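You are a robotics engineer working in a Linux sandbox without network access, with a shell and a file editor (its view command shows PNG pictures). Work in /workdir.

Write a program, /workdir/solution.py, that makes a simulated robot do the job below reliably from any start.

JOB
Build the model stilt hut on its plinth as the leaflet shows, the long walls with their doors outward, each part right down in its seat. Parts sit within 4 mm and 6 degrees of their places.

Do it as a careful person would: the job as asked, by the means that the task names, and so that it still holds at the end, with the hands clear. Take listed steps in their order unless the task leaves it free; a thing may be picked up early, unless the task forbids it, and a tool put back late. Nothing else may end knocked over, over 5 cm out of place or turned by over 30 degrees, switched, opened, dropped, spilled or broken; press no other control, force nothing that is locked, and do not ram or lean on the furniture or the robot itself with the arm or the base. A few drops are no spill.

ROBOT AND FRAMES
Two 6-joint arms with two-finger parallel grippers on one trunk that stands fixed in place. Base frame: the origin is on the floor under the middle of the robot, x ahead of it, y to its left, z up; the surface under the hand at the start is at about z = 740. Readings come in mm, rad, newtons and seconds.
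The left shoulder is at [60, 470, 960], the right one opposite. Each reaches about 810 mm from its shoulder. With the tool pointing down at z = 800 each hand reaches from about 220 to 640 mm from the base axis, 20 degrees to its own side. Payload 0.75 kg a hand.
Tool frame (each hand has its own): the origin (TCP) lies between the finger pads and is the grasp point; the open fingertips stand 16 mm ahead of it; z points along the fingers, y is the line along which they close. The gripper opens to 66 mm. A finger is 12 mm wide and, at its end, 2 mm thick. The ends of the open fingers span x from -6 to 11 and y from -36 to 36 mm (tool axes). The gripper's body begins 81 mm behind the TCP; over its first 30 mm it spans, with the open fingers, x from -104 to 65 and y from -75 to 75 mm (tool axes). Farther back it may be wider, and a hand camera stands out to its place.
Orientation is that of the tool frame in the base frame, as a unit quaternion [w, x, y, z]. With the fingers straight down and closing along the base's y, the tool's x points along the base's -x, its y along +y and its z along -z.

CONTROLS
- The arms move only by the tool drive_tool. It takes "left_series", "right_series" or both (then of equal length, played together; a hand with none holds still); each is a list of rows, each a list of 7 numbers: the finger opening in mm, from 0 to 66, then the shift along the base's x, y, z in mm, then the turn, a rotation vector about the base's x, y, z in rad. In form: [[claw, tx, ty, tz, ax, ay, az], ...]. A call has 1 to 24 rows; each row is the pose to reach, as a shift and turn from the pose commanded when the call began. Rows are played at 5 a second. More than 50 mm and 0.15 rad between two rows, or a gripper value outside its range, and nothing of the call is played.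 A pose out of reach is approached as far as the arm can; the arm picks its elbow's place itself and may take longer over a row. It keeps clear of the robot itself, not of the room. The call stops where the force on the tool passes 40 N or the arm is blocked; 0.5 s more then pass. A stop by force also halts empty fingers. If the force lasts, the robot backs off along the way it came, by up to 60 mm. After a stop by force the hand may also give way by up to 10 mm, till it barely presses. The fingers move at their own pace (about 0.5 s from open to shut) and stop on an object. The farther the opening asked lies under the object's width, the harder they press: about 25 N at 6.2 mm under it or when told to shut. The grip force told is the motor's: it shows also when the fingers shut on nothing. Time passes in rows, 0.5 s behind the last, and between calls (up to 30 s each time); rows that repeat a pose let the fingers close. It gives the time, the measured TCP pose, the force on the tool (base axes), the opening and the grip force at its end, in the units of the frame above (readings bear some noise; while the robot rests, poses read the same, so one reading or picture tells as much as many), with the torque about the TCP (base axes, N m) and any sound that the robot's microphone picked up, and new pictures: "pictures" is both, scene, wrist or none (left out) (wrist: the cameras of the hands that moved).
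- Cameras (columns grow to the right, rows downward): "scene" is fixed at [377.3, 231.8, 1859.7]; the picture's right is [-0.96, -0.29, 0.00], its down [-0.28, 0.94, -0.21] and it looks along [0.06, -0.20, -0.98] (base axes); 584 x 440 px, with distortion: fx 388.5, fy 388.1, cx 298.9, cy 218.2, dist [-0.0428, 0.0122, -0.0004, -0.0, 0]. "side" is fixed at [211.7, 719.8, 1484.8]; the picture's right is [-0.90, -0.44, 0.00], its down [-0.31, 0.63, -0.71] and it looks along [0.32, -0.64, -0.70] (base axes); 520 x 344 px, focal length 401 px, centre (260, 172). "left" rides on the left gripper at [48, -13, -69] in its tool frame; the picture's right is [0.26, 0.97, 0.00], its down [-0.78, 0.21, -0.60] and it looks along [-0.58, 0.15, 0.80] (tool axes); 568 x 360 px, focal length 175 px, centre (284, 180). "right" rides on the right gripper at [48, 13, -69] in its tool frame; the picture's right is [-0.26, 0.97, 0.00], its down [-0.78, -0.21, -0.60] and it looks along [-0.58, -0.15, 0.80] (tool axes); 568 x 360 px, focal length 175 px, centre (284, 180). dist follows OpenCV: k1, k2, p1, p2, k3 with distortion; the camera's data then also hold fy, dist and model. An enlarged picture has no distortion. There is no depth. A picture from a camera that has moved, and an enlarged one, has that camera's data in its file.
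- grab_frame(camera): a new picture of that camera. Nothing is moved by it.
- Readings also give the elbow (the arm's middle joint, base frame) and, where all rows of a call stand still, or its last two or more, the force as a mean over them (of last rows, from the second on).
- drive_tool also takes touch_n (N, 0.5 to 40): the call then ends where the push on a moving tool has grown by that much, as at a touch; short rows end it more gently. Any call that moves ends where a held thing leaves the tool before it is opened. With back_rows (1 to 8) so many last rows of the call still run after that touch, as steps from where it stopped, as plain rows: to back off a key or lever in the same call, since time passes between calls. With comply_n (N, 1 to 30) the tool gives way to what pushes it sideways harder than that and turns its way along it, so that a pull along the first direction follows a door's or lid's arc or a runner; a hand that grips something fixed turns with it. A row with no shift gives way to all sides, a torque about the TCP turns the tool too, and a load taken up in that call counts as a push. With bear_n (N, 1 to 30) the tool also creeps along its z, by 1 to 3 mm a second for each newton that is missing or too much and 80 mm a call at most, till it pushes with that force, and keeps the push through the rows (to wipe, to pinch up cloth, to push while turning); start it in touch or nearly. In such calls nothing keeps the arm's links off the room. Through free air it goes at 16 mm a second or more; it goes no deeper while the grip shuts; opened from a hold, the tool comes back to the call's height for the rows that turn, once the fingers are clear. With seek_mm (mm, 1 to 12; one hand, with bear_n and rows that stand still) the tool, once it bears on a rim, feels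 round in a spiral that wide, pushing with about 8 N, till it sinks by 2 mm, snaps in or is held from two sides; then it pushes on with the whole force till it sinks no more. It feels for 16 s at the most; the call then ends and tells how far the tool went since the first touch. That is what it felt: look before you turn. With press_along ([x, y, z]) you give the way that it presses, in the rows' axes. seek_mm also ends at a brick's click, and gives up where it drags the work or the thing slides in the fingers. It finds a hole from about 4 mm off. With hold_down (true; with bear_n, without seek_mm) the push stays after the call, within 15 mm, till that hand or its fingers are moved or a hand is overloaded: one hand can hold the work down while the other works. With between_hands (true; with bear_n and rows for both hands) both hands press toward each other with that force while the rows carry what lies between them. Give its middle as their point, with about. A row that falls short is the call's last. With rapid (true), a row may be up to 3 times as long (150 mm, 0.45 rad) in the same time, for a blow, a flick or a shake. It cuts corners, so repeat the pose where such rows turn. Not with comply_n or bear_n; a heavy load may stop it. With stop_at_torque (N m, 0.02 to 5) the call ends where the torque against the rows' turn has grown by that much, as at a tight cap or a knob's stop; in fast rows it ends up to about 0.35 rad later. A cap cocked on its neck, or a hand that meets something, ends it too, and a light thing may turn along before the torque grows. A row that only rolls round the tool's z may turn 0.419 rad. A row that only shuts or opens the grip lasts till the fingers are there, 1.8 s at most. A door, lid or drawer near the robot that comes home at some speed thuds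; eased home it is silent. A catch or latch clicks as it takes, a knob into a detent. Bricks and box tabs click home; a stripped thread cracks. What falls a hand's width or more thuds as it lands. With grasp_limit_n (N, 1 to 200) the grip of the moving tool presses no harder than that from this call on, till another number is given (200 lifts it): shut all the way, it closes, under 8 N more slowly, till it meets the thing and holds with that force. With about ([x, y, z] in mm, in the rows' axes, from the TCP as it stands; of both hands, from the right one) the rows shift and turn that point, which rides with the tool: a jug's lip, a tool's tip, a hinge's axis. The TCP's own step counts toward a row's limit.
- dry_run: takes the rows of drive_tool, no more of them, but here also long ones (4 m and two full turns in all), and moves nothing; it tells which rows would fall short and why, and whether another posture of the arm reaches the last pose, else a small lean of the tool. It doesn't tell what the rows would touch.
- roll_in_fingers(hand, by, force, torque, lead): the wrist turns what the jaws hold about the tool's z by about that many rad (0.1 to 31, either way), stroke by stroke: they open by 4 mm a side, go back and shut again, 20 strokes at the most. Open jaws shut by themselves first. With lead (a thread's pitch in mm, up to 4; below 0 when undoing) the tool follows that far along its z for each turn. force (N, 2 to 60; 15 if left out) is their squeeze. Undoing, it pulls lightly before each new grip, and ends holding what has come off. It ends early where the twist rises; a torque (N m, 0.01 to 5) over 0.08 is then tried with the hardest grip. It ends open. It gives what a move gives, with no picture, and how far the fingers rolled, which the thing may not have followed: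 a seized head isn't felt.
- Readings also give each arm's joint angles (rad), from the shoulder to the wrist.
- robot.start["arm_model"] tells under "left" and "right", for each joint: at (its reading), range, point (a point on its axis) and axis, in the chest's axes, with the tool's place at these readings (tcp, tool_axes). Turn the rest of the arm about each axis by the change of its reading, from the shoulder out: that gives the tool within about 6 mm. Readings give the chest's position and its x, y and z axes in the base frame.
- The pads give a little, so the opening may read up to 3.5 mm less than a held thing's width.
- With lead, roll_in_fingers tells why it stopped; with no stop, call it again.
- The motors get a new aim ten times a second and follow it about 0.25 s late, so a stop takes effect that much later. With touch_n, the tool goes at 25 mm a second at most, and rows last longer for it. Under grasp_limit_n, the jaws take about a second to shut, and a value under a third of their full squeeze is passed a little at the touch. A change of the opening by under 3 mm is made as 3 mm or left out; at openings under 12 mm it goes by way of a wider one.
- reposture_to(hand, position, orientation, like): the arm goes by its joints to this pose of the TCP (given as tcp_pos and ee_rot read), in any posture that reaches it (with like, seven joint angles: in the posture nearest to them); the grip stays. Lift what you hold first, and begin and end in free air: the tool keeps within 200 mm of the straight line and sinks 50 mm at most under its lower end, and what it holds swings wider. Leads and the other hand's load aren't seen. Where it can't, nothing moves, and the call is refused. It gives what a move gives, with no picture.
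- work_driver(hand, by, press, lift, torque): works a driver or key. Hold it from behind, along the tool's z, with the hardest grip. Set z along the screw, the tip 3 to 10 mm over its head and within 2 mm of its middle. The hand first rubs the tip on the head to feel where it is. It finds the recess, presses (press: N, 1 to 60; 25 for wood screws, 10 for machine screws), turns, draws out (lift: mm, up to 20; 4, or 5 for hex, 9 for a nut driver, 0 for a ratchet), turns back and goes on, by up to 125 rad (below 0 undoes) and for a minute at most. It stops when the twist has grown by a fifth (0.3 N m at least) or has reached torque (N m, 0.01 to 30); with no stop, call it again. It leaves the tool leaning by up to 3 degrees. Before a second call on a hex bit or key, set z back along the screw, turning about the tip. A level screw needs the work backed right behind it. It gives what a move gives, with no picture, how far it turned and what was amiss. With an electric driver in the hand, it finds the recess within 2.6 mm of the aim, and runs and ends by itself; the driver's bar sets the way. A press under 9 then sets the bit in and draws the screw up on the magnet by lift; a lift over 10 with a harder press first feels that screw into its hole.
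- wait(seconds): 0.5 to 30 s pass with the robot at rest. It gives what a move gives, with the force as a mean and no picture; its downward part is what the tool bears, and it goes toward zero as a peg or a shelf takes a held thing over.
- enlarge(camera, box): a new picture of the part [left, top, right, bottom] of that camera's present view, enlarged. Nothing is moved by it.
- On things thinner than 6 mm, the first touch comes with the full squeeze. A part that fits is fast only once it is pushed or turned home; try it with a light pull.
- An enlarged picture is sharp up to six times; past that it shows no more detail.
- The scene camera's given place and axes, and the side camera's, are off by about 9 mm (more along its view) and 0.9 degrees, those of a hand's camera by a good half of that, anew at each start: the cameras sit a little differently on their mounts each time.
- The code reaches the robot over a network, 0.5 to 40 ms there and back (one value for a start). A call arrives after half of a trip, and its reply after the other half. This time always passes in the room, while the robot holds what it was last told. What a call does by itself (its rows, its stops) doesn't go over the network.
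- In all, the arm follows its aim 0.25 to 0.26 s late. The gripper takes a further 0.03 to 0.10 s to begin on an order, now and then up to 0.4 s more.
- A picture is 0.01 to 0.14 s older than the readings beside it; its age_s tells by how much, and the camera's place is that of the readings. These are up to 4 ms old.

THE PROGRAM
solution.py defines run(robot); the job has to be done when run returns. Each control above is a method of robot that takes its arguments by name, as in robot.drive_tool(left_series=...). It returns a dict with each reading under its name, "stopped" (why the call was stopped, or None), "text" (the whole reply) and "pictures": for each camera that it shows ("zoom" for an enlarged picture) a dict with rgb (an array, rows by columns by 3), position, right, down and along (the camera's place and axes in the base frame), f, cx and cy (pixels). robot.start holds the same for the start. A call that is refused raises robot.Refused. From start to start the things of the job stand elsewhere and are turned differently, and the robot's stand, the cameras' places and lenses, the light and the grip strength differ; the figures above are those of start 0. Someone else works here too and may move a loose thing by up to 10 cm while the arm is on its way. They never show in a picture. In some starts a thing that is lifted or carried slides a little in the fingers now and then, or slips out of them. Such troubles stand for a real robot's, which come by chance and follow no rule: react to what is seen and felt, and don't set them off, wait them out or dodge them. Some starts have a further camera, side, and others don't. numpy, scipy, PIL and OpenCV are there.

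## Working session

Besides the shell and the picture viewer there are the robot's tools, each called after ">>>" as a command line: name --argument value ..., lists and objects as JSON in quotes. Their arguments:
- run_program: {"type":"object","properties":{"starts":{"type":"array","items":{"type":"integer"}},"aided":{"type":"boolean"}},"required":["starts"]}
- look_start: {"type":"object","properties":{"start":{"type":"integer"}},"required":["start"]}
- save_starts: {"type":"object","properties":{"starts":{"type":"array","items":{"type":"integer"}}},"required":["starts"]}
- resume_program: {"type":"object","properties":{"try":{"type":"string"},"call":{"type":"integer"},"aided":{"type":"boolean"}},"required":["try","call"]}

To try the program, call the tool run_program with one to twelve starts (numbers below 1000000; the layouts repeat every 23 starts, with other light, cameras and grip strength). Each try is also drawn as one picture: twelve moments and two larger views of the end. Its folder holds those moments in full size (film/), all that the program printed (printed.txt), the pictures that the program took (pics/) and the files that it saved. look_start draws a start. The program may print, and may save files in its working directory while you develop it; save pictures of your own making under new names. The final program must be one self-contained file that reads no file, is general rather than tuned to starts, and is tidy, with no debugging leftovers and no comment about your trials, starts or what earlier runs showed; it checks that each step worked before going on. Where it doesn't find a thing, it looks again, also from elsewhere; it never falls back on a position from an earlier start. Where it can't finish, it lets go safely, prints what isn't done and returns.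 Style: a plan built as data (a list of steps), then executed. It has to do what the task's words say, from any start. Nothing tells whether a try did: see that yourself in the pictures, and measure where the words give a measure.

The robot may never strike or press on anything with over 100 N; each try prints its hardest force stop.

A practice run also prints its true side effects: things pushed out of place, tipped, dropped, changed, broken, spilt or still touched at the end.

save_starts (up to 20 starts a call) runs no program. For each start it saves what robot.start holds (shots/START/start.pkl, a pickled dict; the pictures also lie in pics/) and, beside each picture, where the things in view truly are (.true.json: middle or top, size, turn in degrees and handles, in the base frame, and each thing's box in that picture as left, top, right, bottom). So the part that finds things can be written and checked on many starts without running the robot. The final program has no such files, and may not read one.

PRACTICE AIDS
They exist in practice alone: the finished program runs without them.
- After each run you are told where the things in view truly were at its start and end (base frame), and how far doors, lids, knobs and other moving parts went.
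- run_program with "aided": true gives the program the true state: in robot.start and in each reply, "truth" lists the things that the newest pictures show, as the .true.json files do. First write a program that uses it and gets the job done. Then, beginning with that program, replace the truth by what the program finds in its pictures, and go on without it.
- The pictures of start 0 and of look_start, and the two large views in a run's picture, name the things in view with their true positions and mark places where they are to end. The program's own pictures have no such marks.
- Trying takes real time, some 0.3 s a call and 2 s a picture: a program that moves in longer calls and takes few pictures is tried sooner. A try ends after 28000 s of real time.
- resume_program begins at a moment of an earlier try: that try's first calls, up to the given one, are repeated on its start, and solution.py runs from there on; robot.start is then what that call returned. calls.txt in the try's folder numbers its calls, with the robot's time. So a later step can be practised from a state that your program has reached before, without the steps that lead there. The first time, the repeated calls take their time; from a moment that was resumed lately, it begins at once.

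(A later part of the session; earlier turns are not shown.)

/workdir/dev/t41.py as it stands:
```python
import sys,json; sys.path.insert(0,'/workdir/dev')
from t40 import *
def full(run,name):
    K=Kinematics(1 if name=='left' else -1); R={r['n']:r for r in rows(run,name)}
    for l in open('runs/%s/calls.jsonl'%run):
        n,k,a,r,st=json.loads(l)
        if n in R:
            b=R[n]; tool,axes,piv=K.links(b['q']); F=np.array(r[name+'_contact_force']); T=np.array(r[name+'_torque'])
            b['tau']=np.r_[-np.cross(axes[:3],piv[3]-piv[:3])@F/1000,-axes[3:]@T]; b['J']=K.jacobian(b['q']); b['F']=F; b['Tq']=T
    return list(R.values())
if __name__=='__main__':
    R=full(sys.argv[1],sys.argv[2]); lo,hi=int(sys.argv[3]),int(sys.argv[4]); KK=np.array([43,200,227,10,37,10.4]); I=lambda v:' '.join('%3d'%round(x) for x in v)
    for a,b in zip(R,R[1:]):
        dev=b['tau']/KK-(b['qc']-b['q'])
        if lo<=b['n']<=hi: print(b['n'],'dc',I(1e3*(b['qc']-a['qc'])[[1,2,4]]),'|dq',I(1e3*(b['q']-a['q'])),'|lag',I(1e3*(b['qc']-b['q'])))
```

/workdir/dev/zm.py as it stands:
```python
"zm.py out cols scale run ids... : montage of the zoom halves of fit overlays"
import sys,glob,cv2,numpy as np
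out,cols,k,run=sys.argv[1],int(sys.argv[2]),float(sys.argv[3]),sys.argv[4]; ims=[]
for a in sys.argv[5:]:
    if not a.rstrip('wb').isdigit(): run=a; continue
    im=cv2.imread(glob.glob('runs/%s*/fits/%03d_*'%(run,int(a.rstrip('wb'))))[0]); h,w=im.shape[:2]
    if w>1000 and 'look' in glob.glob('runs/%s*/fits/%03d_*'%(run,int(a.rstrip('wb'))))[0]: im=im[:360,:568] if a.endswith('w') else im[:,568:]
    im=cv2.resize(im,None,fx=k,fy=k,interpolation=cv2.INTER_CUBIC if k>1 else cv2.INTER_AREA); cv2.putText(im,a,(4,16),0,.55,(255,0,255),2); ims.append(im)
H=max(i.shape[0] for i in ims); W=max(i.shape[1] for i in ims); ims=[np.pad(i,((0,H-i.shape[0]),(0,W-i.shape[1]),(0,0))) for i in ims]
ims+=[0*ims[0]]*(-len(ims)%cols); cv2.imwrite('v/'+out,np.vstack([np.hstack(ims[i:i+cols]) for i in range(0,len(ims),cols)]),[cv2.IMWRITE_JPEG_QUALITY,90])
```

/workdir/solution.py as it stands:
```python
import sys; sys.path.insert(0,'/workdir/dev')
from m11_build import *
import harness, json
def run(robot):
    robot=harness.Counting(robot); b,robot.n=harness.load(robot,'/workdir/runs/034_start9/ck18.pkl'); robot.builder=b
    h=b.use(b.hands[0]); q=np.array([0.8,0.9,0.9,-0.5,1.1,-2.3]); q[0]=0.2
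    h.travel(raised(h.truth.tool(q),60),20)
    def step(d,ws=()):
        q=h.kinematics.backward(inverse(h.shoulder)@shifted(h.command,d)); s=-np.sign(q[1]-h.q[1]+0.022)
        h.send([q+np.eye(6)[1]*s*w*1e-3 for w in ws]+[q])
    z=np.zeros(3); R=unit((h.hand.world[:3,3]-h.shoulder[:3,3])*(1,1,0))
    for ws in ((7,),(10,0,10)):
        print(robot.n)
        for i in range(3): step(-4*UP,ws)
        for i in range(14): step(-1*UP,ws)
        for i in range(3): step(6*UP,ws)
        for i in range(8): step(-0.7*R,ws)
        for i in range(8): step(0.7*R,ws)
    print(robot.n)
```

>>> resume_program --try "034_start9" --call 801

```text
start 9: the program ran to its end; ended at 900 s after 75 calls; force stops 0; side effects: none; picture: runs/041_start9/film.png
truly, at the start (base frame, mm): hut plinth middle [578.0, -20.0, 755.0], turned -90.0 degrees; dark stilt middle [398.0, 255.0, 782.0], turned -97.0 degrees; dark stilt middle [393.0, 210.0, 782.0], turned -97.0 degrees; dark stilt middle [387.0, 164.0, 782.0], turned -97.0 degrees; dark stilt middle [381.0, 118.0, 782.0], turned -97.0 degrees; dark beam middle [402.0, -38.0, 754.0], turned -152.0 degrees; deck board middle [698.0, 241.0, 747.0], turned -168.0 degrees; long wall middle [404.0, -246.0, 768.0], turned -74.0 degrees; white end wall middle [673.0, -226.0, 764.0], turned -42.0 degrees; roof half middle [558.0, -402.0, 762.0], turned -144.0 degrees; white railing middle [455.0, -320.0, 756.0], turned -3.0 degrees; dark beam middle [523.0, 293.0, 754.0], turned 155.0 degrees; deck board middle [671.0, 400.0, 747.0], turned -35.0 degrees; long wall middle [507.0, -237.0, 768.0], turned -109.0 degrees; white end wall middle [576.0, -269.0, 764.0], turned -144.0 degrees; roof half middle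 [673.0, -363.0, 762.0], turned -5.0 degrees
truly, at the end (base frame, mm): hut plinth middle [539.0, -24.0, 755.0], turned -94.0 degrees; dark stilt middle [527.0, 24.0, 784.0], turned -16.0 degrees; dark stilt middle [522.0, -60.0, 784.0], turned -170.0 degrees; deck board middle [595.0, -23.0, 833.0], turned 86.0 degrees; long wall middle [593.0, -22.0, 862.0], turned 86.0 degrees; white end wall middle [563.0, -62.0, 858.0], turned -94.0 degrees; roof half middle [558.0, -402.0, 762.0], turned -144.0 degrees; white railing middle [455.0, -320.0, 756.0], turned -3.0 degrees; deck board middle [538.0, -19.0, 833.0], turned -94.0 degrees; long wall middle [540.0, -19.0, 862.0], turned -94.0 degrees; white end wall middle [569.0, 22.0, 858.0], turned -94.0 degrees; roof half middle [673.0, -363.0, 762.0], turned -5.0 degrees; white railing middle [412.0, -485.0, 756.0], turned 166.0 degrees; white flag pole middle [434.0, 417.0, 796.0], turned -128.0 degrees; wooden stair middle [493.0, 163.0, 774.0], turned -11.0 degrees; blue boat middle [491.0, -470.0, 752.0], turned -45.0 degrees
804
840
876
```

```bash
cd /workdir && python3 dev/t41.py 041_start9 left 805 900
```

```text
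805 dc   2  10 -11 |dq   0   1   6  -4 -18   0 |lag   1 -10  -3  -6   1   4
806 dc   2  10 -10 |dq   0   1  15  -3 -14   7 |lag   1  -8  -9  -5   4   2
807 dc   2   9 -10 |dq   0   0   7  -2  -7   5 |lag   1  -6  -6  -6   1   3
808 dc   1   2  -3 |dq   0   0  10   0  -7   2 |lag   1  -6 -14  -6   6   2
809 dc   1   2  -3 |dq   0   1   0   0   0   0 |lag   1  -6 -12  -6   3   4
810 dc   1   2  -3 |dq   0   0   1  -1   0   2 |lag   1  -6 -10  -6   0   3
811 dc   1   2  -2 |dq   0   1   0   0  -1   0 |lag   1  -6  -8  -6  -1   4
812 dc   1   2  -2 |dq   0   1   0   0  -6   1 |lag   1  -7  -6  -6   2   5
813 dc   1   2  -2 |dq   0   1   2  -1  -2   3 |lag   1  -7  -5  -6   2   2
814 dc   1   2  -2 |dq   0   0   2   0  -3   0 |lag   1  -6  -5  -6   3   4
815 dc   1   2  -2 |dq   0   0   2   0  -3   0 |lag   1  -6  -5  -7   3   5
816 dc   1   2  -2 |dq   0   1   3  -1  -3   2 |lag   1  -6  -6  -7   3   4
817 dc   1   2  -2 |dq   0   1   1  -1   0   1 |lag   1  -6  -4  -6   0   5
818 dc   1   2  -2 |dq   0   0   0   0  -2   2 |lag   1  -6  -3  -7   0   4
819 dc   1   2  -2 |dq   0   1   8  -3  -4   4 |lag   1  -6  -8  -4   1   1
820 dc   1   2  -2 |dq   0   1   2   0  -4   1 |lag   1  -6  -8  -5   2   2
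821 dc   1   2  -2 |dq   0   1   7  -2  -7   4 |lag   1  -6 -13  -4   8  -1
822 dc  -4 -12  14 |dq   0  -1  -5   0  16  -7 |lag   1  -9 -20  -1   6  -2
823 dc  -4 -13  15 |dq   0  -1 -16   4  16 -11 |lag   1 -12 -17  -2   5   0
824 dc  -3 -14  15 |dq   0   0 -21   3  18  -8 |lag   1 -15 -10  -2   1   0
825 dc  -4   7  -3 |dq   0   1   0   2  -3  -2 |lag   1 -19  -3  -4   2   4
826 dc  -4   7  -3 |dq   0  -1   5   0   5   2 |lag   1 -22   0  -5  -6   4
827 dc  -4   7  -3 |dq   0   1   8   0  -7   1 |lag   2 -27  -1  -5  -3   5
828 dc  -4   7  -3 |dq   0   0   7   0  -3   0 |lag   2 -31  -1  -6  -3   7
829 dc  -4   7  -3 |dq   0  -1   1  -1   0   4 |lag   2 -34   5  -5  -6   5
830 dc  -4   7  -3 |dq   0   0  11   0  -4   3 |lag   2 -38   1  -6  -4   3
831 dc  -4   7  -3 |dq   1  -1  16  -3  -8   7 |lag   2 -41  -8  -3   1  -2
832 dc  -4   7  -3 |dq   0  -4   8   0  -4   2 |lag   2 -40  -9  -4   2  -3
833 dc   4  -7   3 |dq   0  -2  -1  -1   4   1 |lag   2 -35 -15  -3   1  -6
834 dc   4  -7   3 |dq   0   1 -10   0   4  -2 |lag   1 -32 -12  -2   0  -6
835 dc   4  -7   3 |dq   0  -1  -2   0   1  -5 |lag   1 -27 -16  -2   2  -2
836 dc   4  -7   3 |dq   0   0 -13   0   4  -2 |lag   1 -23 -10  -1   0  -3
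837 dc   4  -7   3 |dq   0   0 -16   2   9  -7 |lag   1 -19  -1  -2  -6   3
838 dc   4  -7   3 |dq   0   0   3   0  -7   2 |lag   0 -15 -11  -2   4  -1
839 dc   4  -7   3 |dq   0   0   1   0   4   0 |lag   0 -11 -19  -1   3  -3
840 dc   4  -7   3 |dq   0   0 -10   1   4  -3 |lag   0  -7 -16  -1   2  -1
841 dc   2   9 -10 |dq   0   1   0   0 -10   6 |lag   0  -6  -7  -4   2  -1
842 dc   2   9 -10 |dq   0   4  17  -1  -6   7 |lag   0  -8 -15  -4  -2  -3
843 dc   3   9 -10 |dq   0   2   2   0 -14   5 |lag   0  -7  -8  -7   2  -2
844 dc   1   2  -2 |dq   0   0   0   0  -1  -2 |lag   0  -7  -6  -7   1   1
845 dc   1   2  -2 |dq   0   1   0   0   0   2 |lag   0  -7  -3  -7  -1   1
846 dc   1   2  -2 |dq   0   1   0   0   0   2 |lag   0  -8  -2  -8  -3   0
847 dc   1   2  -2 |dq   0   1   4  -2  -6   3 |lag   0  -8  -4  -7   0  -2
848 dc   1   2  -2 |dq   0   1   7  -7  -2   2 |lag   0  -8  -9   0   0  -3
849 dc   1   2  -2 |dq   0   3  -4   0   3   1 |lag   0 -10  -3   0  -5  -2
850 dc   1   2  -2 |dq   0   0   6   0  -7   4 |lag   0 -10  -6  -1  -1  -5
851 dc   1   2  -2 |dq   0   1   6   0  -9  -2 |lag   0  -9 -11  -2   6  -1
852 dc   1   2  -2 |dq   0   0   0   0   3   0 |lag   0  -8  -9  -2   1   0
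853 dc   1   2  -2 |dq   0   1  -5   0   1   0 |lag   0  -9  -2  -2  -3   2
854 dc   1   2  -2 |dq   0   0  10  -2 -10   7 |lag   0  -8 -10  -1   5  -4
855 dc   1   2  -2 |dq   0   0   3   0  -3   0 |lag   0  -7 -11  -2   6  -3
856 dc   1   2  -2 |dq   0   0   4  -2  -3   4 |lag   0  -7 -13   0   6  -6
857 dc   1   2  -2 |dq   0   2  -2   0   4  -2 |lag   0  -7 -10  -1   0  -2
858 dc  -5 -11  14 |dq   0   0 -20   4  16  -9 |lag   0 -12  -1  -2  -1  -1
859 dc  -4 -12  14 |dq   0   0 -10   2  16  -8 |lag   0 -17  -3   0  -3  -1
860 dc  -4 -13  15 |dq   0   0  -4   3  10  -9 |lag   0 -20 -12   0   1  -1
861 dc  -4   7  -3 |dq   0   0   3   2  -1   2 |lag   0 -23  -7  -3   0  -1
862 dc  -4   7  -3 |dq   0   0  13   0  -8   3 |lag   1 -27 -12  -4   4  -2
863 dc  -4   7  -3 |dq   0   0  12   0  -1   4 |lag   1 -31 -17  -4   2  -4
864 dc  -4   7  -3 |dq   0  -1  -1   0   1   0 |lag   1 -34  -9  -5  -1  -2
865 dc  -4   7  -3 |dq   0   0  -1   0  -1   0 |lag   1 -37  -2  -6  -3   0
866 dc  -4   7  -3 |dq   0  -2  15  -4 -10   5 |lag   1 -39 -10  -2   4  -4
867 dc  -4   7  -3 |dq   0  -2   1  -1   7   1 |lag   1 -40  -4  -2  -5  -3
868 dc  -4   7  -3 |dq   0  -4  14   0  -5   2 |lag   1 -40 -12  -2  -3  -3
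869 dc   4  -7   3 |dq   0  -1 -12   0   7  -3 |lag   1 -36  -6  -2  -7  -2
870 dc   4  -7   3 |dq   0  -1  -1   0  -1   0 |lag   1 -31 -11  -2  -4  -4
871 dc   4  -7   3 |dq   0   0  -3   0   2   0 |lag   0 -27 -15  -1  -3  -5
872 dc   4  -7   3 |dq   1   0 -15   0   5  -4 |lag   0 -23  -7   0  -5  -3
873 dc   4  -7   3 |dq  -1   0  -3   5  -4  -5 |lag   0 -19 -11  -4   2   0
874 dc   4  -7   3 |dq   0  -1  -6   0   5  -1 |lag   0 -15 -12  -4   0  -2
875 dc   4  -7   3 |dq   0   0 -18   2   5  -3 |lag   0 -12  -1  -5  -2   0
876 dc   4  -7   3 |dq   0   2 -11   1   6  -4 |lag  -1 -10   2  -5  -6   2
```

```bash
cd /workdir && head -3 runs/039_start9/calls.txt; tail -8 runs/039_start9/calls.txt; ls runs/039_start9/fits | tail -4; grep -h -A14 -E "^== (left|right) railing" runs/03[024]*/log.txt | grep -E "^==" | cut -c1-90; for r in runs/03[024]*; do awk '/^==/{f=($0~/(left|right) railing/ && $0!~/inspect|suspect/)} f&&/in hand/{print FILENAME,$0; f=0}' $r/log.txt; done
```

```text
1 1.6 s reposture_to
2 3.2 s reposture_to
3 3.2 s grab_frame
870 882.8 s drive_tool
871 884.0 s drive_tool
872 884.8 s drive_tool
873 885.9 s drive_tool
874 887.2 s drive_tool
875 888.6 s drive_tool
876 888.6 s grab_frame
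877 888.6 s enlarge
008_look.jpg
009_look.jpg
010_look.jpg
011_look.jpg
== right railing  left cost 3.42 lift 0.0 tilt 32.0 at [ 0.   43.94 40.27] t 637.0
== left railing right cost 3.85 tilt 40.0 at [  0.   -44.67  39.26]  t 649.5
== right railing right cost 1.31 tilt 0.0 at [ 0.   2.  41.3]  t 691.2
== right railing right cost 1.5 tilt 0.0 at [ 0.  -2.  41.3]  t 766.2
== right railing right cost 3.17 tilt 32.0 at [ 0.   34.44 40.27]  t 1010.4
== left railing left cost 1.78 tilt 12.0 at [ 0.    0.29 42.48]  t 1076.8
== left railing left cost 3.28 tilt 23.0 at [ 0.   33.47 41.06]  t 845.7
== right railing right cost 2.15 tilt 23.0 at [ 0.    4.53 41.06]  t 941.9
runs/032_start16/log.txt   in hand [ 0.18  0.54  1.    0.95 -0.41  0.08]
runs/032_start16/log.txt   in hand [ 0.54  0.19 -0.25  0.52 -1.53 -0.09]
runs/032_start16/log.txt   in hand [ 1.03  0.73  0.36  1.29 -1.35 -0.14]
runs/032_start4/log.txt   in hand [-0.49  0.1   0.22  0.13 -0.22 -0.44]
runs/032_start4/log.txt   in hand [-0.37  0.09 -0.15 -0.17  0.92  0.59]
runs/034_start9/log.txt   in hand [-2.74  2.37 -3.18  3.92  3.59 -0.21]
runs/034_start9/log.txt   in hand [-0.21 -0.22 -0.47 -0.33  0.75 -0.02]
```

```bash
cd /workdir && cat > dev/peek.py <<'E'
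import numpy as np, cv2
def run(robot):
    def tell(cam='left'):
        r=robot.grab_frame(camera=cam)
        print([(t['name'][:9],*t['centre'],t['yaw'],t['tilt'],t['size']) for t in r.get('truth',[]) if t['name'][:7] in ('white r','deck bo') and abs(t['centre'][1])<200])
    print(robot.start['left_tcp_pos'],robot.start['left_ee_rot'],robot.start['left_grip_width']); tell()
    import json
    for l in open('/workdir/runs/039_start9/calls.jsonl'):
        n,k,a,r,st=json.loads(l)
        if 872<=n<=875:
            r=robot.drive_tool(**a); print(n,a['left_series'][-1][0],r['left_tcp_pos'],r['left_grip_width']); tell()
    robot.wait(seconds=1); tell()
E
cp dev/peek.py solution.py; python3 dev/zm.py a.jpg 3 0.75 039_start9 8w 10w 11w 8 10 11
```

```text
(no output)
```

>>> resume_program --try "039_start9" --call 871 --aided true

```text
start 9: the program ran to its end; ended at 890 s after 11 calls; force stops 0; side effects: none; picture: runs/042_start9/film.png
truly, at the start (base frame, mm): hut plinth middle [578.0, -20.0, 755.0], turned -90.0 degrees; dark stilt middle [398.0, 255.0, 782.0], turned -97.0 degrees; dark stilt middle [393.0, 210.0, 782.0], turned -97.0 degrees; dark stilt middle [387.0, 164.0, 782.0], turned -97.0 degrees; dark stilt middle [381.0, 118.0, 782.0], turned -97.0 degrees; dark beam middle [402.0, -38.0, 754.0], turned -152.0 degrees; deck board middle [698.0, 241.0, 747.0], turned -168.0 degrees; long wall middle [404.0, -246.0, 768.0], turned -74.0 degrees; white end wall middle [673.0, -226.0, 764.0], turned -42.0 degrees; roof half middle [558.0, -402.0, 762.0], turned -144.0 degrees; white railing middle [455.0, -320.0, 756.0], turned -3.0 degrees; dark beam middle [523.0, 293.0, 754.0], turned 155.0 degrees; deck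 board middle [671.0, 400.0, 747.0], turned -35.0 degrees; long wall middle [507.0, -237.0, 768.0], turned -109.0 degrees; white end wall middle [576.0, -269.0, 764.0], turned -144.0 degrees; roof half middle [673.0, -363.0, 762.0], turned -5.0 degrees
truly, at the end (base frame, mm): hut plinth middle [539.0, -24.0, 755.0], turned -94.0 degrees; dark stilt middle [527.0, 24.0, 784.0], turned -16.0 degrees; dark stilt middle [522.0, -60.0, 784.0], turned -170.0 degrees; deck board middle [595.0, -23.0, 833.0], turned 86.0 degrees; long wall middle [593.0, -22.0, 862.0], turned 86.0 degrees; white end wall middle [563.0, -62.0, 858.0], turned -94.0 degrees; roof half middle [558.0, -402.0, 762.0], turned -144.0 degrees; white railing middle [565.0, 147.0, 747.0], turned -95.0 degrees; deck board middle [538.0, -19.0, 833.0], turned -94.0 degrees; long wall middle [540.0, -19.0, 862.0], turned -94.0 degrees; white end wall middle [569.0, 22.0, 858.0], turned -94.0 degrees; roof half middle [673.0, -363.0, 762.0], turned -5.0 degrees; white railing middle [412.0, -485.0, 756.0], turned 166.0 degrees; white flag pole middle [434.0, 417.0, 796.0], turned -128.0 degrees; wooden stair middle [493.0, 163.0, 774.0], turned -11.0 degrees; blue boat middle [491.0, -470.0, 752.0], turned -45.0 degrees
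[535.3, 54.0, 876.8] [-0.03, 0.962, -0.072, 0.262] 11.8
[('deck boar', 595.0, -23.0, 833.0, 86.0, 0, [176.0, 56.0, 15.0]), ('white rai', 574.0, 60.0, 857.0, 86.0, 3, [16.0, 110.0, 32.0]), ('deck boar', 538.0, -19.0, 833.0, -94.0, 0, [176.0, 56.0, 15.0])]
872 0.0 [535.2, 54.1, 876.9] 11.8
[('deck boar', 595.0, -23.0, 833.0, 86.0, 0, [176.0, 56.0, 15.0]), ('white rai', 574.0, 60.0, 857.0, 86.0, 3, [16.0, 110.0, 32.0]), ('deck boar', 538.0, -19.0, 833.0, -94.0, 0, [176.0, 56.0, 15.0])]
873 23.3 [534.3, 55.1, 876.7] 23.8
[('deck boar', 595.0, -23.0, 833.0, 86.0, 0, [176.0, 56.0, 15.0]), ('white rai', 574.0, 63.0, 856.0, 87.0, 11, [16.0, 110.0, 32.0]), ('deck boar', 538.0, -19.0, 833.0, -94.0, 0, [176.0, 56.0, 15.0])]
874 23.3 [534.3, 55.1, 876.9] 23.8
[('deck boar', 595.0, -23.0, 833.0, 86.0, 0, [176.0, 56.0, 15.0]), ('white rai', 574.0, 63.0, 856.0, 87.0, 11, [16.0, 110.0, 32.0]), ('deck boar', 538.0, -19.0, 833.0, -94.0, 0, [176.0, 56.0, 15.0])]
875 23.3 [531.9, 58.2, 888.9] 23.8
[('deck boar', 595.0, -23.0, 833.0, 86.0, 0, [176.0, 56.0, 15.0]), ('white rai', 566.0, 149.0, 749.0, -123.0, 92, [16.0, 110.0, 32.0]), ('deck boar', 538.0, -19.0, 833.0, -94.0, 0, [176.0, 56.0, 15.0])]
[('deck boar', 595.0, -23.0, 833.0, 86.0, 0, [176.0, 56.0, 15.0]), ('white rai', 565.0, 147.0, 747.0, -95.0, 95, [16.0, 110.0, 32.0]), ('deck boar', 538.0, -19.0, 833.0, -94.0, 0, [176.0, 56.0, 15.0])]
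```

View /workdir/v/a.jpg

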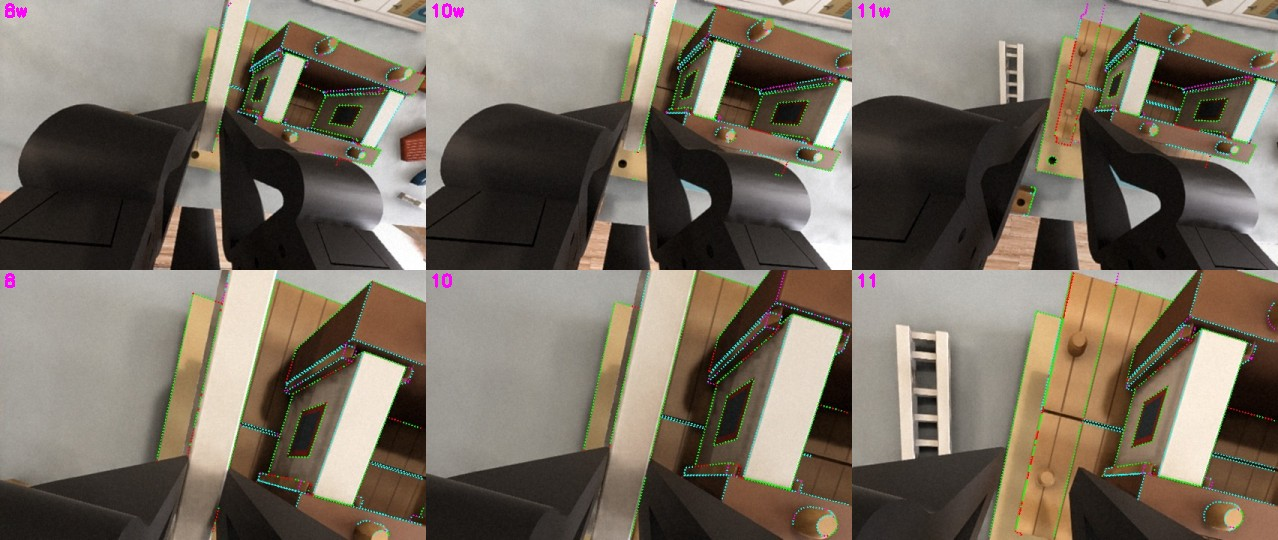

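```bash
cd /workdir && awk '/^==/{t=$2" "$3" "$4" "$5; f=1} f&&/in hand/{print t,$0; f=0}' runs/034_start9/log.txt | cut -c1-110; awk '/== left railing/{f=1} f{print; n++} n>26{exit}' runs/039_start9/log.txt | grep -E "alone|#|gripped|look" | cut -c1-160;  python3 - <<'E'
import cv2,glob,numpy as np
a=cv2.imread(glob.glob('/workdir/runs/039_start9/fits/008_*')[0])[:,568:]
b=cv2.imread(glob.glob('/workdir/runs/039_start9/fits/007_*')[0])[:,568:]
f=lambda im,x:cv2.resize(im[:360,x:x+220],None,fx=2.4,fy=2.4,interpolation=cv2.INTER_CUBIC)
cv2.imwrite('/workdir/v/a.jpg',np.hstack([f(b,180),f(a,180)]),[1,93])
E
```

```text
RELAY boat right cost   in hand [-0.07  0.1  -0.03  1.14  0.4   0.14]
RELAY beam right cost   in hand [-0.    0.15 -0.04  0.17 -0.19 -0.21]
RELAY deck left cost   in hand [-1.66 -0.13  0.93 -0.15  0.48  0.2 ]
back left stilt left   in hand [-0.17  0.12 -0.01  0.   -0.   -0.  ]
back right stilt right   in hand [ 1.45 -0.15  0.19 -0.11 -1.01  0.02]
front left stilt left   in hand [-0.81  0.59  0.32  0.49  0.59  0.01]
front right stilt left   in hand [-0.01 -0.09 -0.07  0.13  0.06  0.  ]
left beam left cost   in hand [-0.13  0.43 -0.03  0.48 -0.22 -0.09]
right beam right cost   in hand [-0.05 -0.39  0.09 -0.3   0.35 -0.48]
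back deck board right   in hand [ 0.77  0.06  0.42  0.35 -0.07  0.26]
front deck board left   in hand [-0.12  0.25  0.78  0.78  0.34 -0.34]
back long wall right   in hand [-0.77  0.99  0.44  0.82  0.18  2.35]
front long wall right   in hand [-0.4   0.35  0.16  0.56  0.52 -0.27]
left end wall right   in hand [-0.68  0.36  0.34  0.5   0.48  0.63]
right end wall right   in hand [ 0.59 -1.1   0.19 -0.86 -0.62  1.44]
RELAY railing right cost   in hand [-0.1  -0.09  0.26 -0.19 -0.8  -0.45]
left railing left cost   in hand [-2.74  2.37 -3.18  3.92  3.59 -0.21]
right railing right cost   in hand [-0.21 -0.22 -0.47 -0.33  0.75 -0.02]
left roof half right   in hand [-0.35  0.   -0.   -0.07  0.64 -1.23]
right roof half right   in hand [-1.07 -0.38  0.14 -0.63  0.73  0.41]
stairs left cost 1.76   in hand [ 0.12 -0.5   0.21 -0.46  0.26 -0.24]
boat right cost 1.45   in hand [-0.15 -0.97  1.31 -2.64  0.1  -0.24]
flagpole left cost 0.63   in hand [-0.5  -0.74  0.94 -0.58 -0.08  0.15]
  alone 0.91 [-0.61  0.47  0.03 -0.    0.03 -0.04]
  #6 look t701
  look railing [  0.92 122.76] all [  0.84 301.72] bias [-0.12 -0.17  0.82  0.13  0.01  0.17] sd [0.77 0.86 0.06 0.05 0.05 0.27]
  alone 0.91 [-0.34 -0.13  0.    0.    0.03  0.02]
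  #7 look t703
  look railing [  0.92 124.56] all [  0.83 289.44] bias [ 0.06 -0.28  1.    0.16  0.02  0.21] sd [0.69 0.74 0.06 0.05 0.05 0.27]
  gripped 10.8 11.7 [-1.43 -1.13  1.53 -0.01  0.    0.  ]
  alone 0.88 [-3.    2.52 -3.35  4.25  3.69 -0.19]
  alone 0.79 [-2.71  8.05 -7.65 13.24  1.71 -1.6 ]
  #8 look t721
  look railing [  0.86 204.44] all [  0.87 969.08] bias [ 0.31 -0.21  0.51  0.04 -0.04 -0.2 ] sd [0.16 0.96 0.83 1.19 0.4  0.19]
  alone 0.95 [-0.24 -0.02 -0.03 -0.22  0.49  0.11]
```

View /workdir/v/a.jpg

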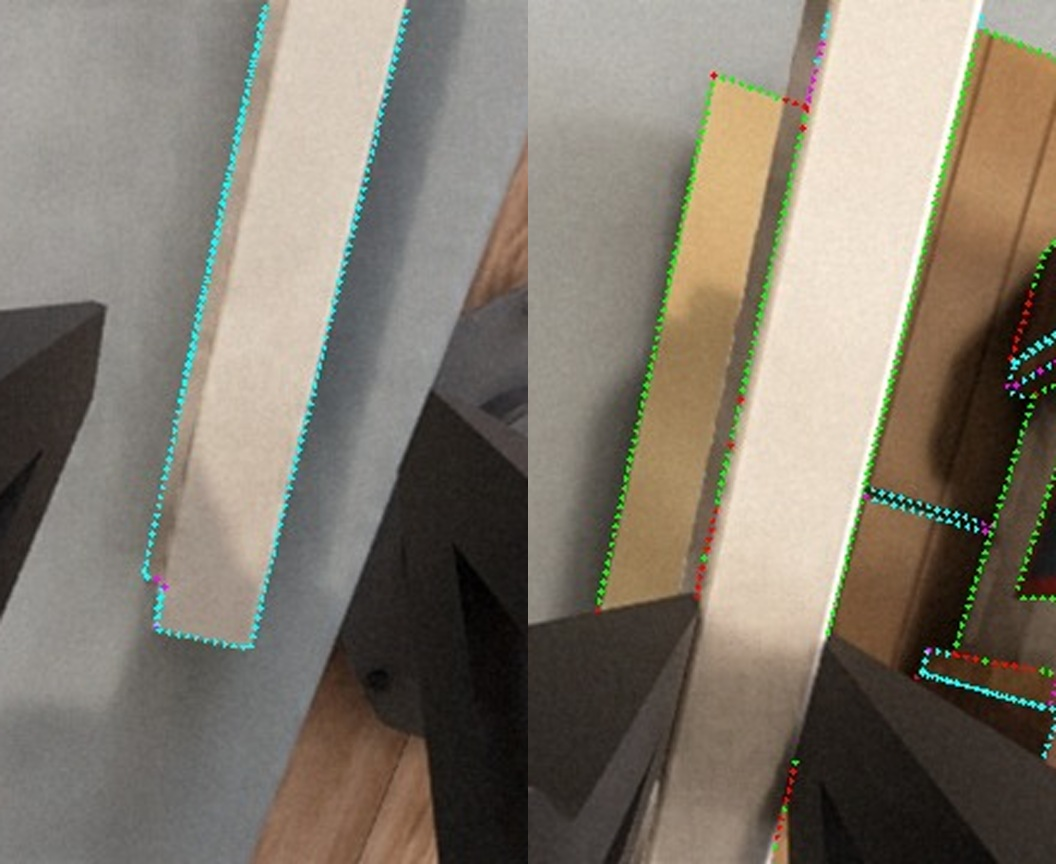

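```bash
cd /workdir && df -h . | tail -1; du -sh runs | cut -f1; ls runs/039_start9/pics | head -8; ls runs/034_start9/pics | wc -l; ls runs/034_start9/pics | tail -4; cat runs/039_start9/pics/$(ls runs/039_start9/pics | grep json | tail -1)
```

```text
/dev/vda        252G  4.8G   77G   6% /
2.8G
847_zoom.json
847_zoom.png
851_right.json
851_right.png
852_zoom.json
852_zoom.png
856_right.json
856_right.png
900
997_right.json
997_right.png
998_zoom.json
998_zoom.png
{"position": [539.8, 61.4, 973.3], "right": [0.1034, -0.9945, 0.0165], "down": [-0.9876, -0.1007, 0.1209], "along": [-0.1186, -0.0288, -0.9926], "f": 383.8, "cx": 248.9, "cy": 344.6, "age_s": 0.035}
```

```bash
cd /workdir && wc -l dev/m*.py && cat dev/cfg.json && cat dev/runner.py && cat dev/m1_math.py dev/m2_solid.py
```

```text
   273 dev/m10_choose.py
   376 dev/m11_build.py
   132 dev/m1_math.py
   115 dev/m2_solid.py
   209 dev/m3_kit.py
   289 dev/m4_vision.py
   192 dev/m5_find.py
   234 dev/m6_arm.py
   242 dev/m7_site.py
   213 dev/m8_plan.py
   391 dev/m9_hand.py
  2666 total
{"run":"034_start9","step":18,"last":19}
import sys; sys.path.insert(0,'/workdir/dev')
from m11_build import *
import harness, traceback, os, json
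def run(robot):
    cfg=json.load(open('/workdir/dev/cfg.json'))
    robot=harness.Counting(robot); first=0
    if robot.start['t']>0:
        first=cfg['step']; b,robot.n=harness.load(robot,'/workdir/runs/%s/ck%02d.pkl'%(cfg['run'],first))
    else: b=Builder(robot)
    robot.builder=b; robot.chaos=cfg.get('chaos')
    plan=make_plan(b)
    for i,step in list(enumerate(plan))[first:cfg.get('last',99)]:
        harness.save(robot,(b,robot.n),'ck%02d.pkl'%i); note('STEP',i,step.title.replace(' ','_')[-12:],'call',robot.n)
        try:
            if not carry_out(b,step): note('TROUBLE gave up'); print('gave up',step.title); break
        except Exception: note(traceback.format_exc()); print('crash'); break
import collections
import functools
import itertools
import math

import cv2
import numpy as np
from scipy.spatial import ConvexHull
from scipy.spatial.transform import Rotation

# ---------------------------------------------------------------- poses

UP = np.array([0.0, 0.0, 1.0])
DEG = math.pi / 180


def rot(vector):
    return cv2.Rodrigues(np.asarray(vector, float))[0]


def rot_y(angle):
    c, s = math.cos(angle), math.sin(angle)
    return np.array([[c, 0, s], [0, 1.0, 0], [-s, 0, c]])


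def rot_z(angle):
    c, s = math.cos(angle), math.sin(angle)
    return np.array([[c, -s, 0], [s, c, 0], [0, 0, 1.0]])


def rot_vector(matrix):
    return Rotation.from_matrix(matrix).as_rotvec()


def pose(position=(0, 0, 0), rotation=np.eye(3)):
    m = np.eye(4)
    m[:3, :3], m[:3, 3] = rotation, position
    return m


def upright(x, y, z, yaw=0.0):
    return pose((x, y, z), rot_z(yaw))


def inverse(m):
    return pose(-m[:3, :3].T @ m[:3, 3], m[:3, :3].T)


def apply(m, points):
    return np.asarray(points, float) @ m[:3, :3].T + m[:3, 3]


def placed(poses, points):
    """Points in each of many poses."""
    return points @ poses[..., :3, :3].swapaxes(-1, -2) + poses[..., None, :3, 3]


def shifted(m, shift):
    return pose(m[:3, 3] + shift, m[:3, :3])


def nudge(twist):
    return pose(twist[:3], rot(twist[3:]))


def twist_between(a, b):
    """The twist, in a's own axes, that takes pose a to pose b."""
    d = inverse(a) @ b
    return np.r_[d[:3, 3], rot_vector(d[:3, :3])]


def gap_between(a, b):
    """The shift and turn, in base axes, that take pose a to pose b."""
    return np.r_[b[:3, 3] - a[:3, 3], rot_vector(b[:3, :3] @ a[:3, :3].T)]


def blend(a, b, share):
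    gap = gap_between(a, b) * share
    return pose(a[:3, 3] + gap[:3], rot(gap[3:]) @ a[:3, :3])


def yaw_of(m):
    return math.atan2(m[1, 0] - m[0, 1], m[0, 0] + m[1, 1])


def lean_of(m):
    return math.acos(min(1.0, max(-1.0, m[2, 2])))


def wrap(angle):
    return (angle + math.pi) % (2 * math.pi) - math.pi


def norm(v):
    return float(np.linalg.norm(v))


def unit(v):
    return v / (np.linalg.norm(v, axis=-1, keepdims=True) + 1e-12)


def spread(shift, turn, rise=None, lean=None):
    """Covariance of a pose: sideways mm, degrees about z, mm along z, degrees of lean."""
    rise = shift if rise is None else rise
    lean = turn if lean is None else lean
    return np.diag(np.square([shift, shift, rise, lean * DEG, lean * DEG, turn * DEG]))


def carried(covariance, m):
    """The covariance of a pose, given in the axes of a frame that lies at m in it."""
    adjoint = np.kron(np.eye(2), m[:3, :3])
    adjoint[:3, 3:] = np.cross(m[:3, 3], m[:3, :3].T).T
    return adjoint @ covariance @ adjoint.T


class Frame:
    """A pose that rides on another."""

    def __init__(self, local, parent=None):
        self.local, self.parent = local, parent

    @property
    def world(self):
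        return self.local if self.parent is None else self.parent.world @ self.local

    def rides_on(self, other):
        return self is other or (self.parent is not None and self.parent.rides_on(other))

    def attach(self, parent):
        world = self.world
        self.parent = parent
        self.local = world if parent is None else inverse(parent.world) @ world
from m1_math import *
# ---------------------------------------------------------------- shapes

COLOURS = dict(
    table=(165, 172, 176), sand=(210, 186, 139), water=(121, 172, 190), peg=(201, 163, 115),
    dark=(77, 60, 51), deck=(186, 145, 95), rack=(172, 128, 90), wall=(128, 90, 65),
    rib=(160, 120, 80), white=(237, 234, 232), red=(167, 79, 54), blue=(62, 115, 160),
    green=(55, 125, 70), pane=(70, 80, 92), frame=(150, 62, 58), hole=(48, 38, 26), black=(30, 29, 30),
    paper=(190, 187, 180))
MATERIALS = list(COLOURS)
UNKNOWN = -1


class Solid:
    """A convex body skinned over rings of corners; of a round one only the outline shows."""

    def __init__(self, rings, material, round_=False, paint=False, drawn=True):
        rings = np.asarray(rings, float)
        k, n = rings.shape[:2]
        self.corners = rings.reshape(-1, 3)
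        self.material, self.paint, self.round = MATERIALS.index(material), paint, round_
        self.middle = self.corners.mean(0)
        self.radius = np.linalg.norm(self.corners - self.middle, axis=1).max()
        after = np.roll(rings, -1, axis=1)
        sides = np.cross(after[1:] - rings[:-1], rings[1:] - after[:-1]).reshape(-1, 3)
        caps = [np.cross(rings[i], after[i]).sum(0) for i in (0, -1)]
        anchors = np.vstack([(rings[1:] + rings[:-1] + after[1:] + after[:-1]).reshape(-1, 3) / 4,
                             rings[0].mean(0), rings[-1].mean(0)])
        normals = unit(np.vstack([sides, caps]))
        self.normals = normals * np.sign(((anchors - self.middle) * normals).sum(1))[:, None]
        self.offsets = (self.normals * anchors).sum(1)
        bottom, top, edges = (k - 1) * n, (k - 1) * n + 1, []
        for i, j in itertools.product(range(k), range(n)):
            below = bottom if i == 0 else (i - 1) * n + j
            above = top if i == k - 1 else i * n + j
            if not paint:
                edges.append((rings[i, j], after[i, j], below, above, round_ and 0 < i < k - 1))
                if i < k - 1:
                    edges.append((rings[i, j], rings[i + 1, j], i * n + (j - 1) % n, above, round_))
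            elif i == k - 1:
                edges.append((rings[i, j], after[i, j], top, top, False))
        self.edges = [(a, b, self.normals[f], self.normals[g], soft) for a, b, f, g, soft in edges if drawn]


def ring(outline, z):
    return [(x, y, z) for x, y in outline]


def rectangle(x0, x1, y0, y1):
    return [(x0, y0), (x1, y0), (x1, y1), (x0, y1)]


def circle(x, y, diameter, sides=20):
    angles = (np.arange(sides) + 0.5) * 2 * math.pi / sides
    radius = diameter / (1 + math.cos(math.pi / sides))
    return np.c_[x + radius * np.cos(angles), y + radius * np.sin(angles)]


def box(x0, x1, y0, y1, z0, z1, material, **kind):
    outline = rectangle(x0, x1, y0, y1)
    return Solid([ring(outline, z0), ring(outline, z1)], material, **kind)


def turned(x, y, profile, material):
    return Solid([ring(circle(x, y, d), z) for z, d in profile], material, round_=True)


def patch(outline, z, material):
    return Solid([ring(outline, z - 0.02), ring(outline, z + 0.03)], material, paint=True)


def panel(axis, at, a0, a1, z0, z1, material, layer=1):
    """A painted rectangle on the upright face that lies at this x (axis 0) or y (axis 1)."""
    rings = [[(d, a, z) if axis == 0 else (a, d, z) for a, z in rectangle(a0, a1, z0, z1)]
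             for d in (at, at + math.copysign(0.03 * layer, at))]
    return Solid(rings, material, paint=True)


class Shape:
    """Solids together, with their edges cut into short pieces."""

    def __init__(self, solids):
        self.solids = solids
        corners = np.vstack([s.corners for s in solids])
        self.low, self.high = corners.min(0), corners.max(0)
        self.middle = (self.low + self.high) / 2
        self.radius = norm(self.high - self.low) / 2
        self.corners, self.core = corners, solids[0].middle
        massive = [s for s in solids if not s.paint]
        self.centre = np.average([s.middle for s in massive], 0, [ConvexHull(s.corners).volume for s in massive])
        self.hull = ConvexHull(np.vstack([s.corners for s in massive])).equations
        edges = [(i, *e) for i, s in enumerate(solids) for e in s.edges]
        self.drawn = bool(edges)
        if edges:
            owner, self.first, self.last, left, right, soft = (np.array(c) for c in zip(*edges))
            cuts = np.ceil(np.linalg.norm(self.last - self.first, axis=1) / 8 + 1e-6).astype(int)
            self.edge = np.repeat(np.arange(len(edges)), cuts)
            self.share = np.concatenate([np.arange(c) / c for c in cuts])
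            self.step = ((self.last - self.first) / cuts[:, None])[self.edge]
            self.start = self.first[self.edge] + self.share[:, None] * (self.last - self.first)[self.edge]
            self.owner, self.left, self.right, self.soft = (a[self.edge] for a in (owner, left, right, soft))


class Body(Frame):
    def __init__(self, name, shape, local, parent=None):
        super().__init__(local, parent)
        self.name, self.shape, self.home, self.sure = name, shape, local, True

    @property
    def corners(self):
        return apply(self.world, self.shape.corners)

    @property
    def middle(self):
        return apply(self.world, self.shape.middle)
```

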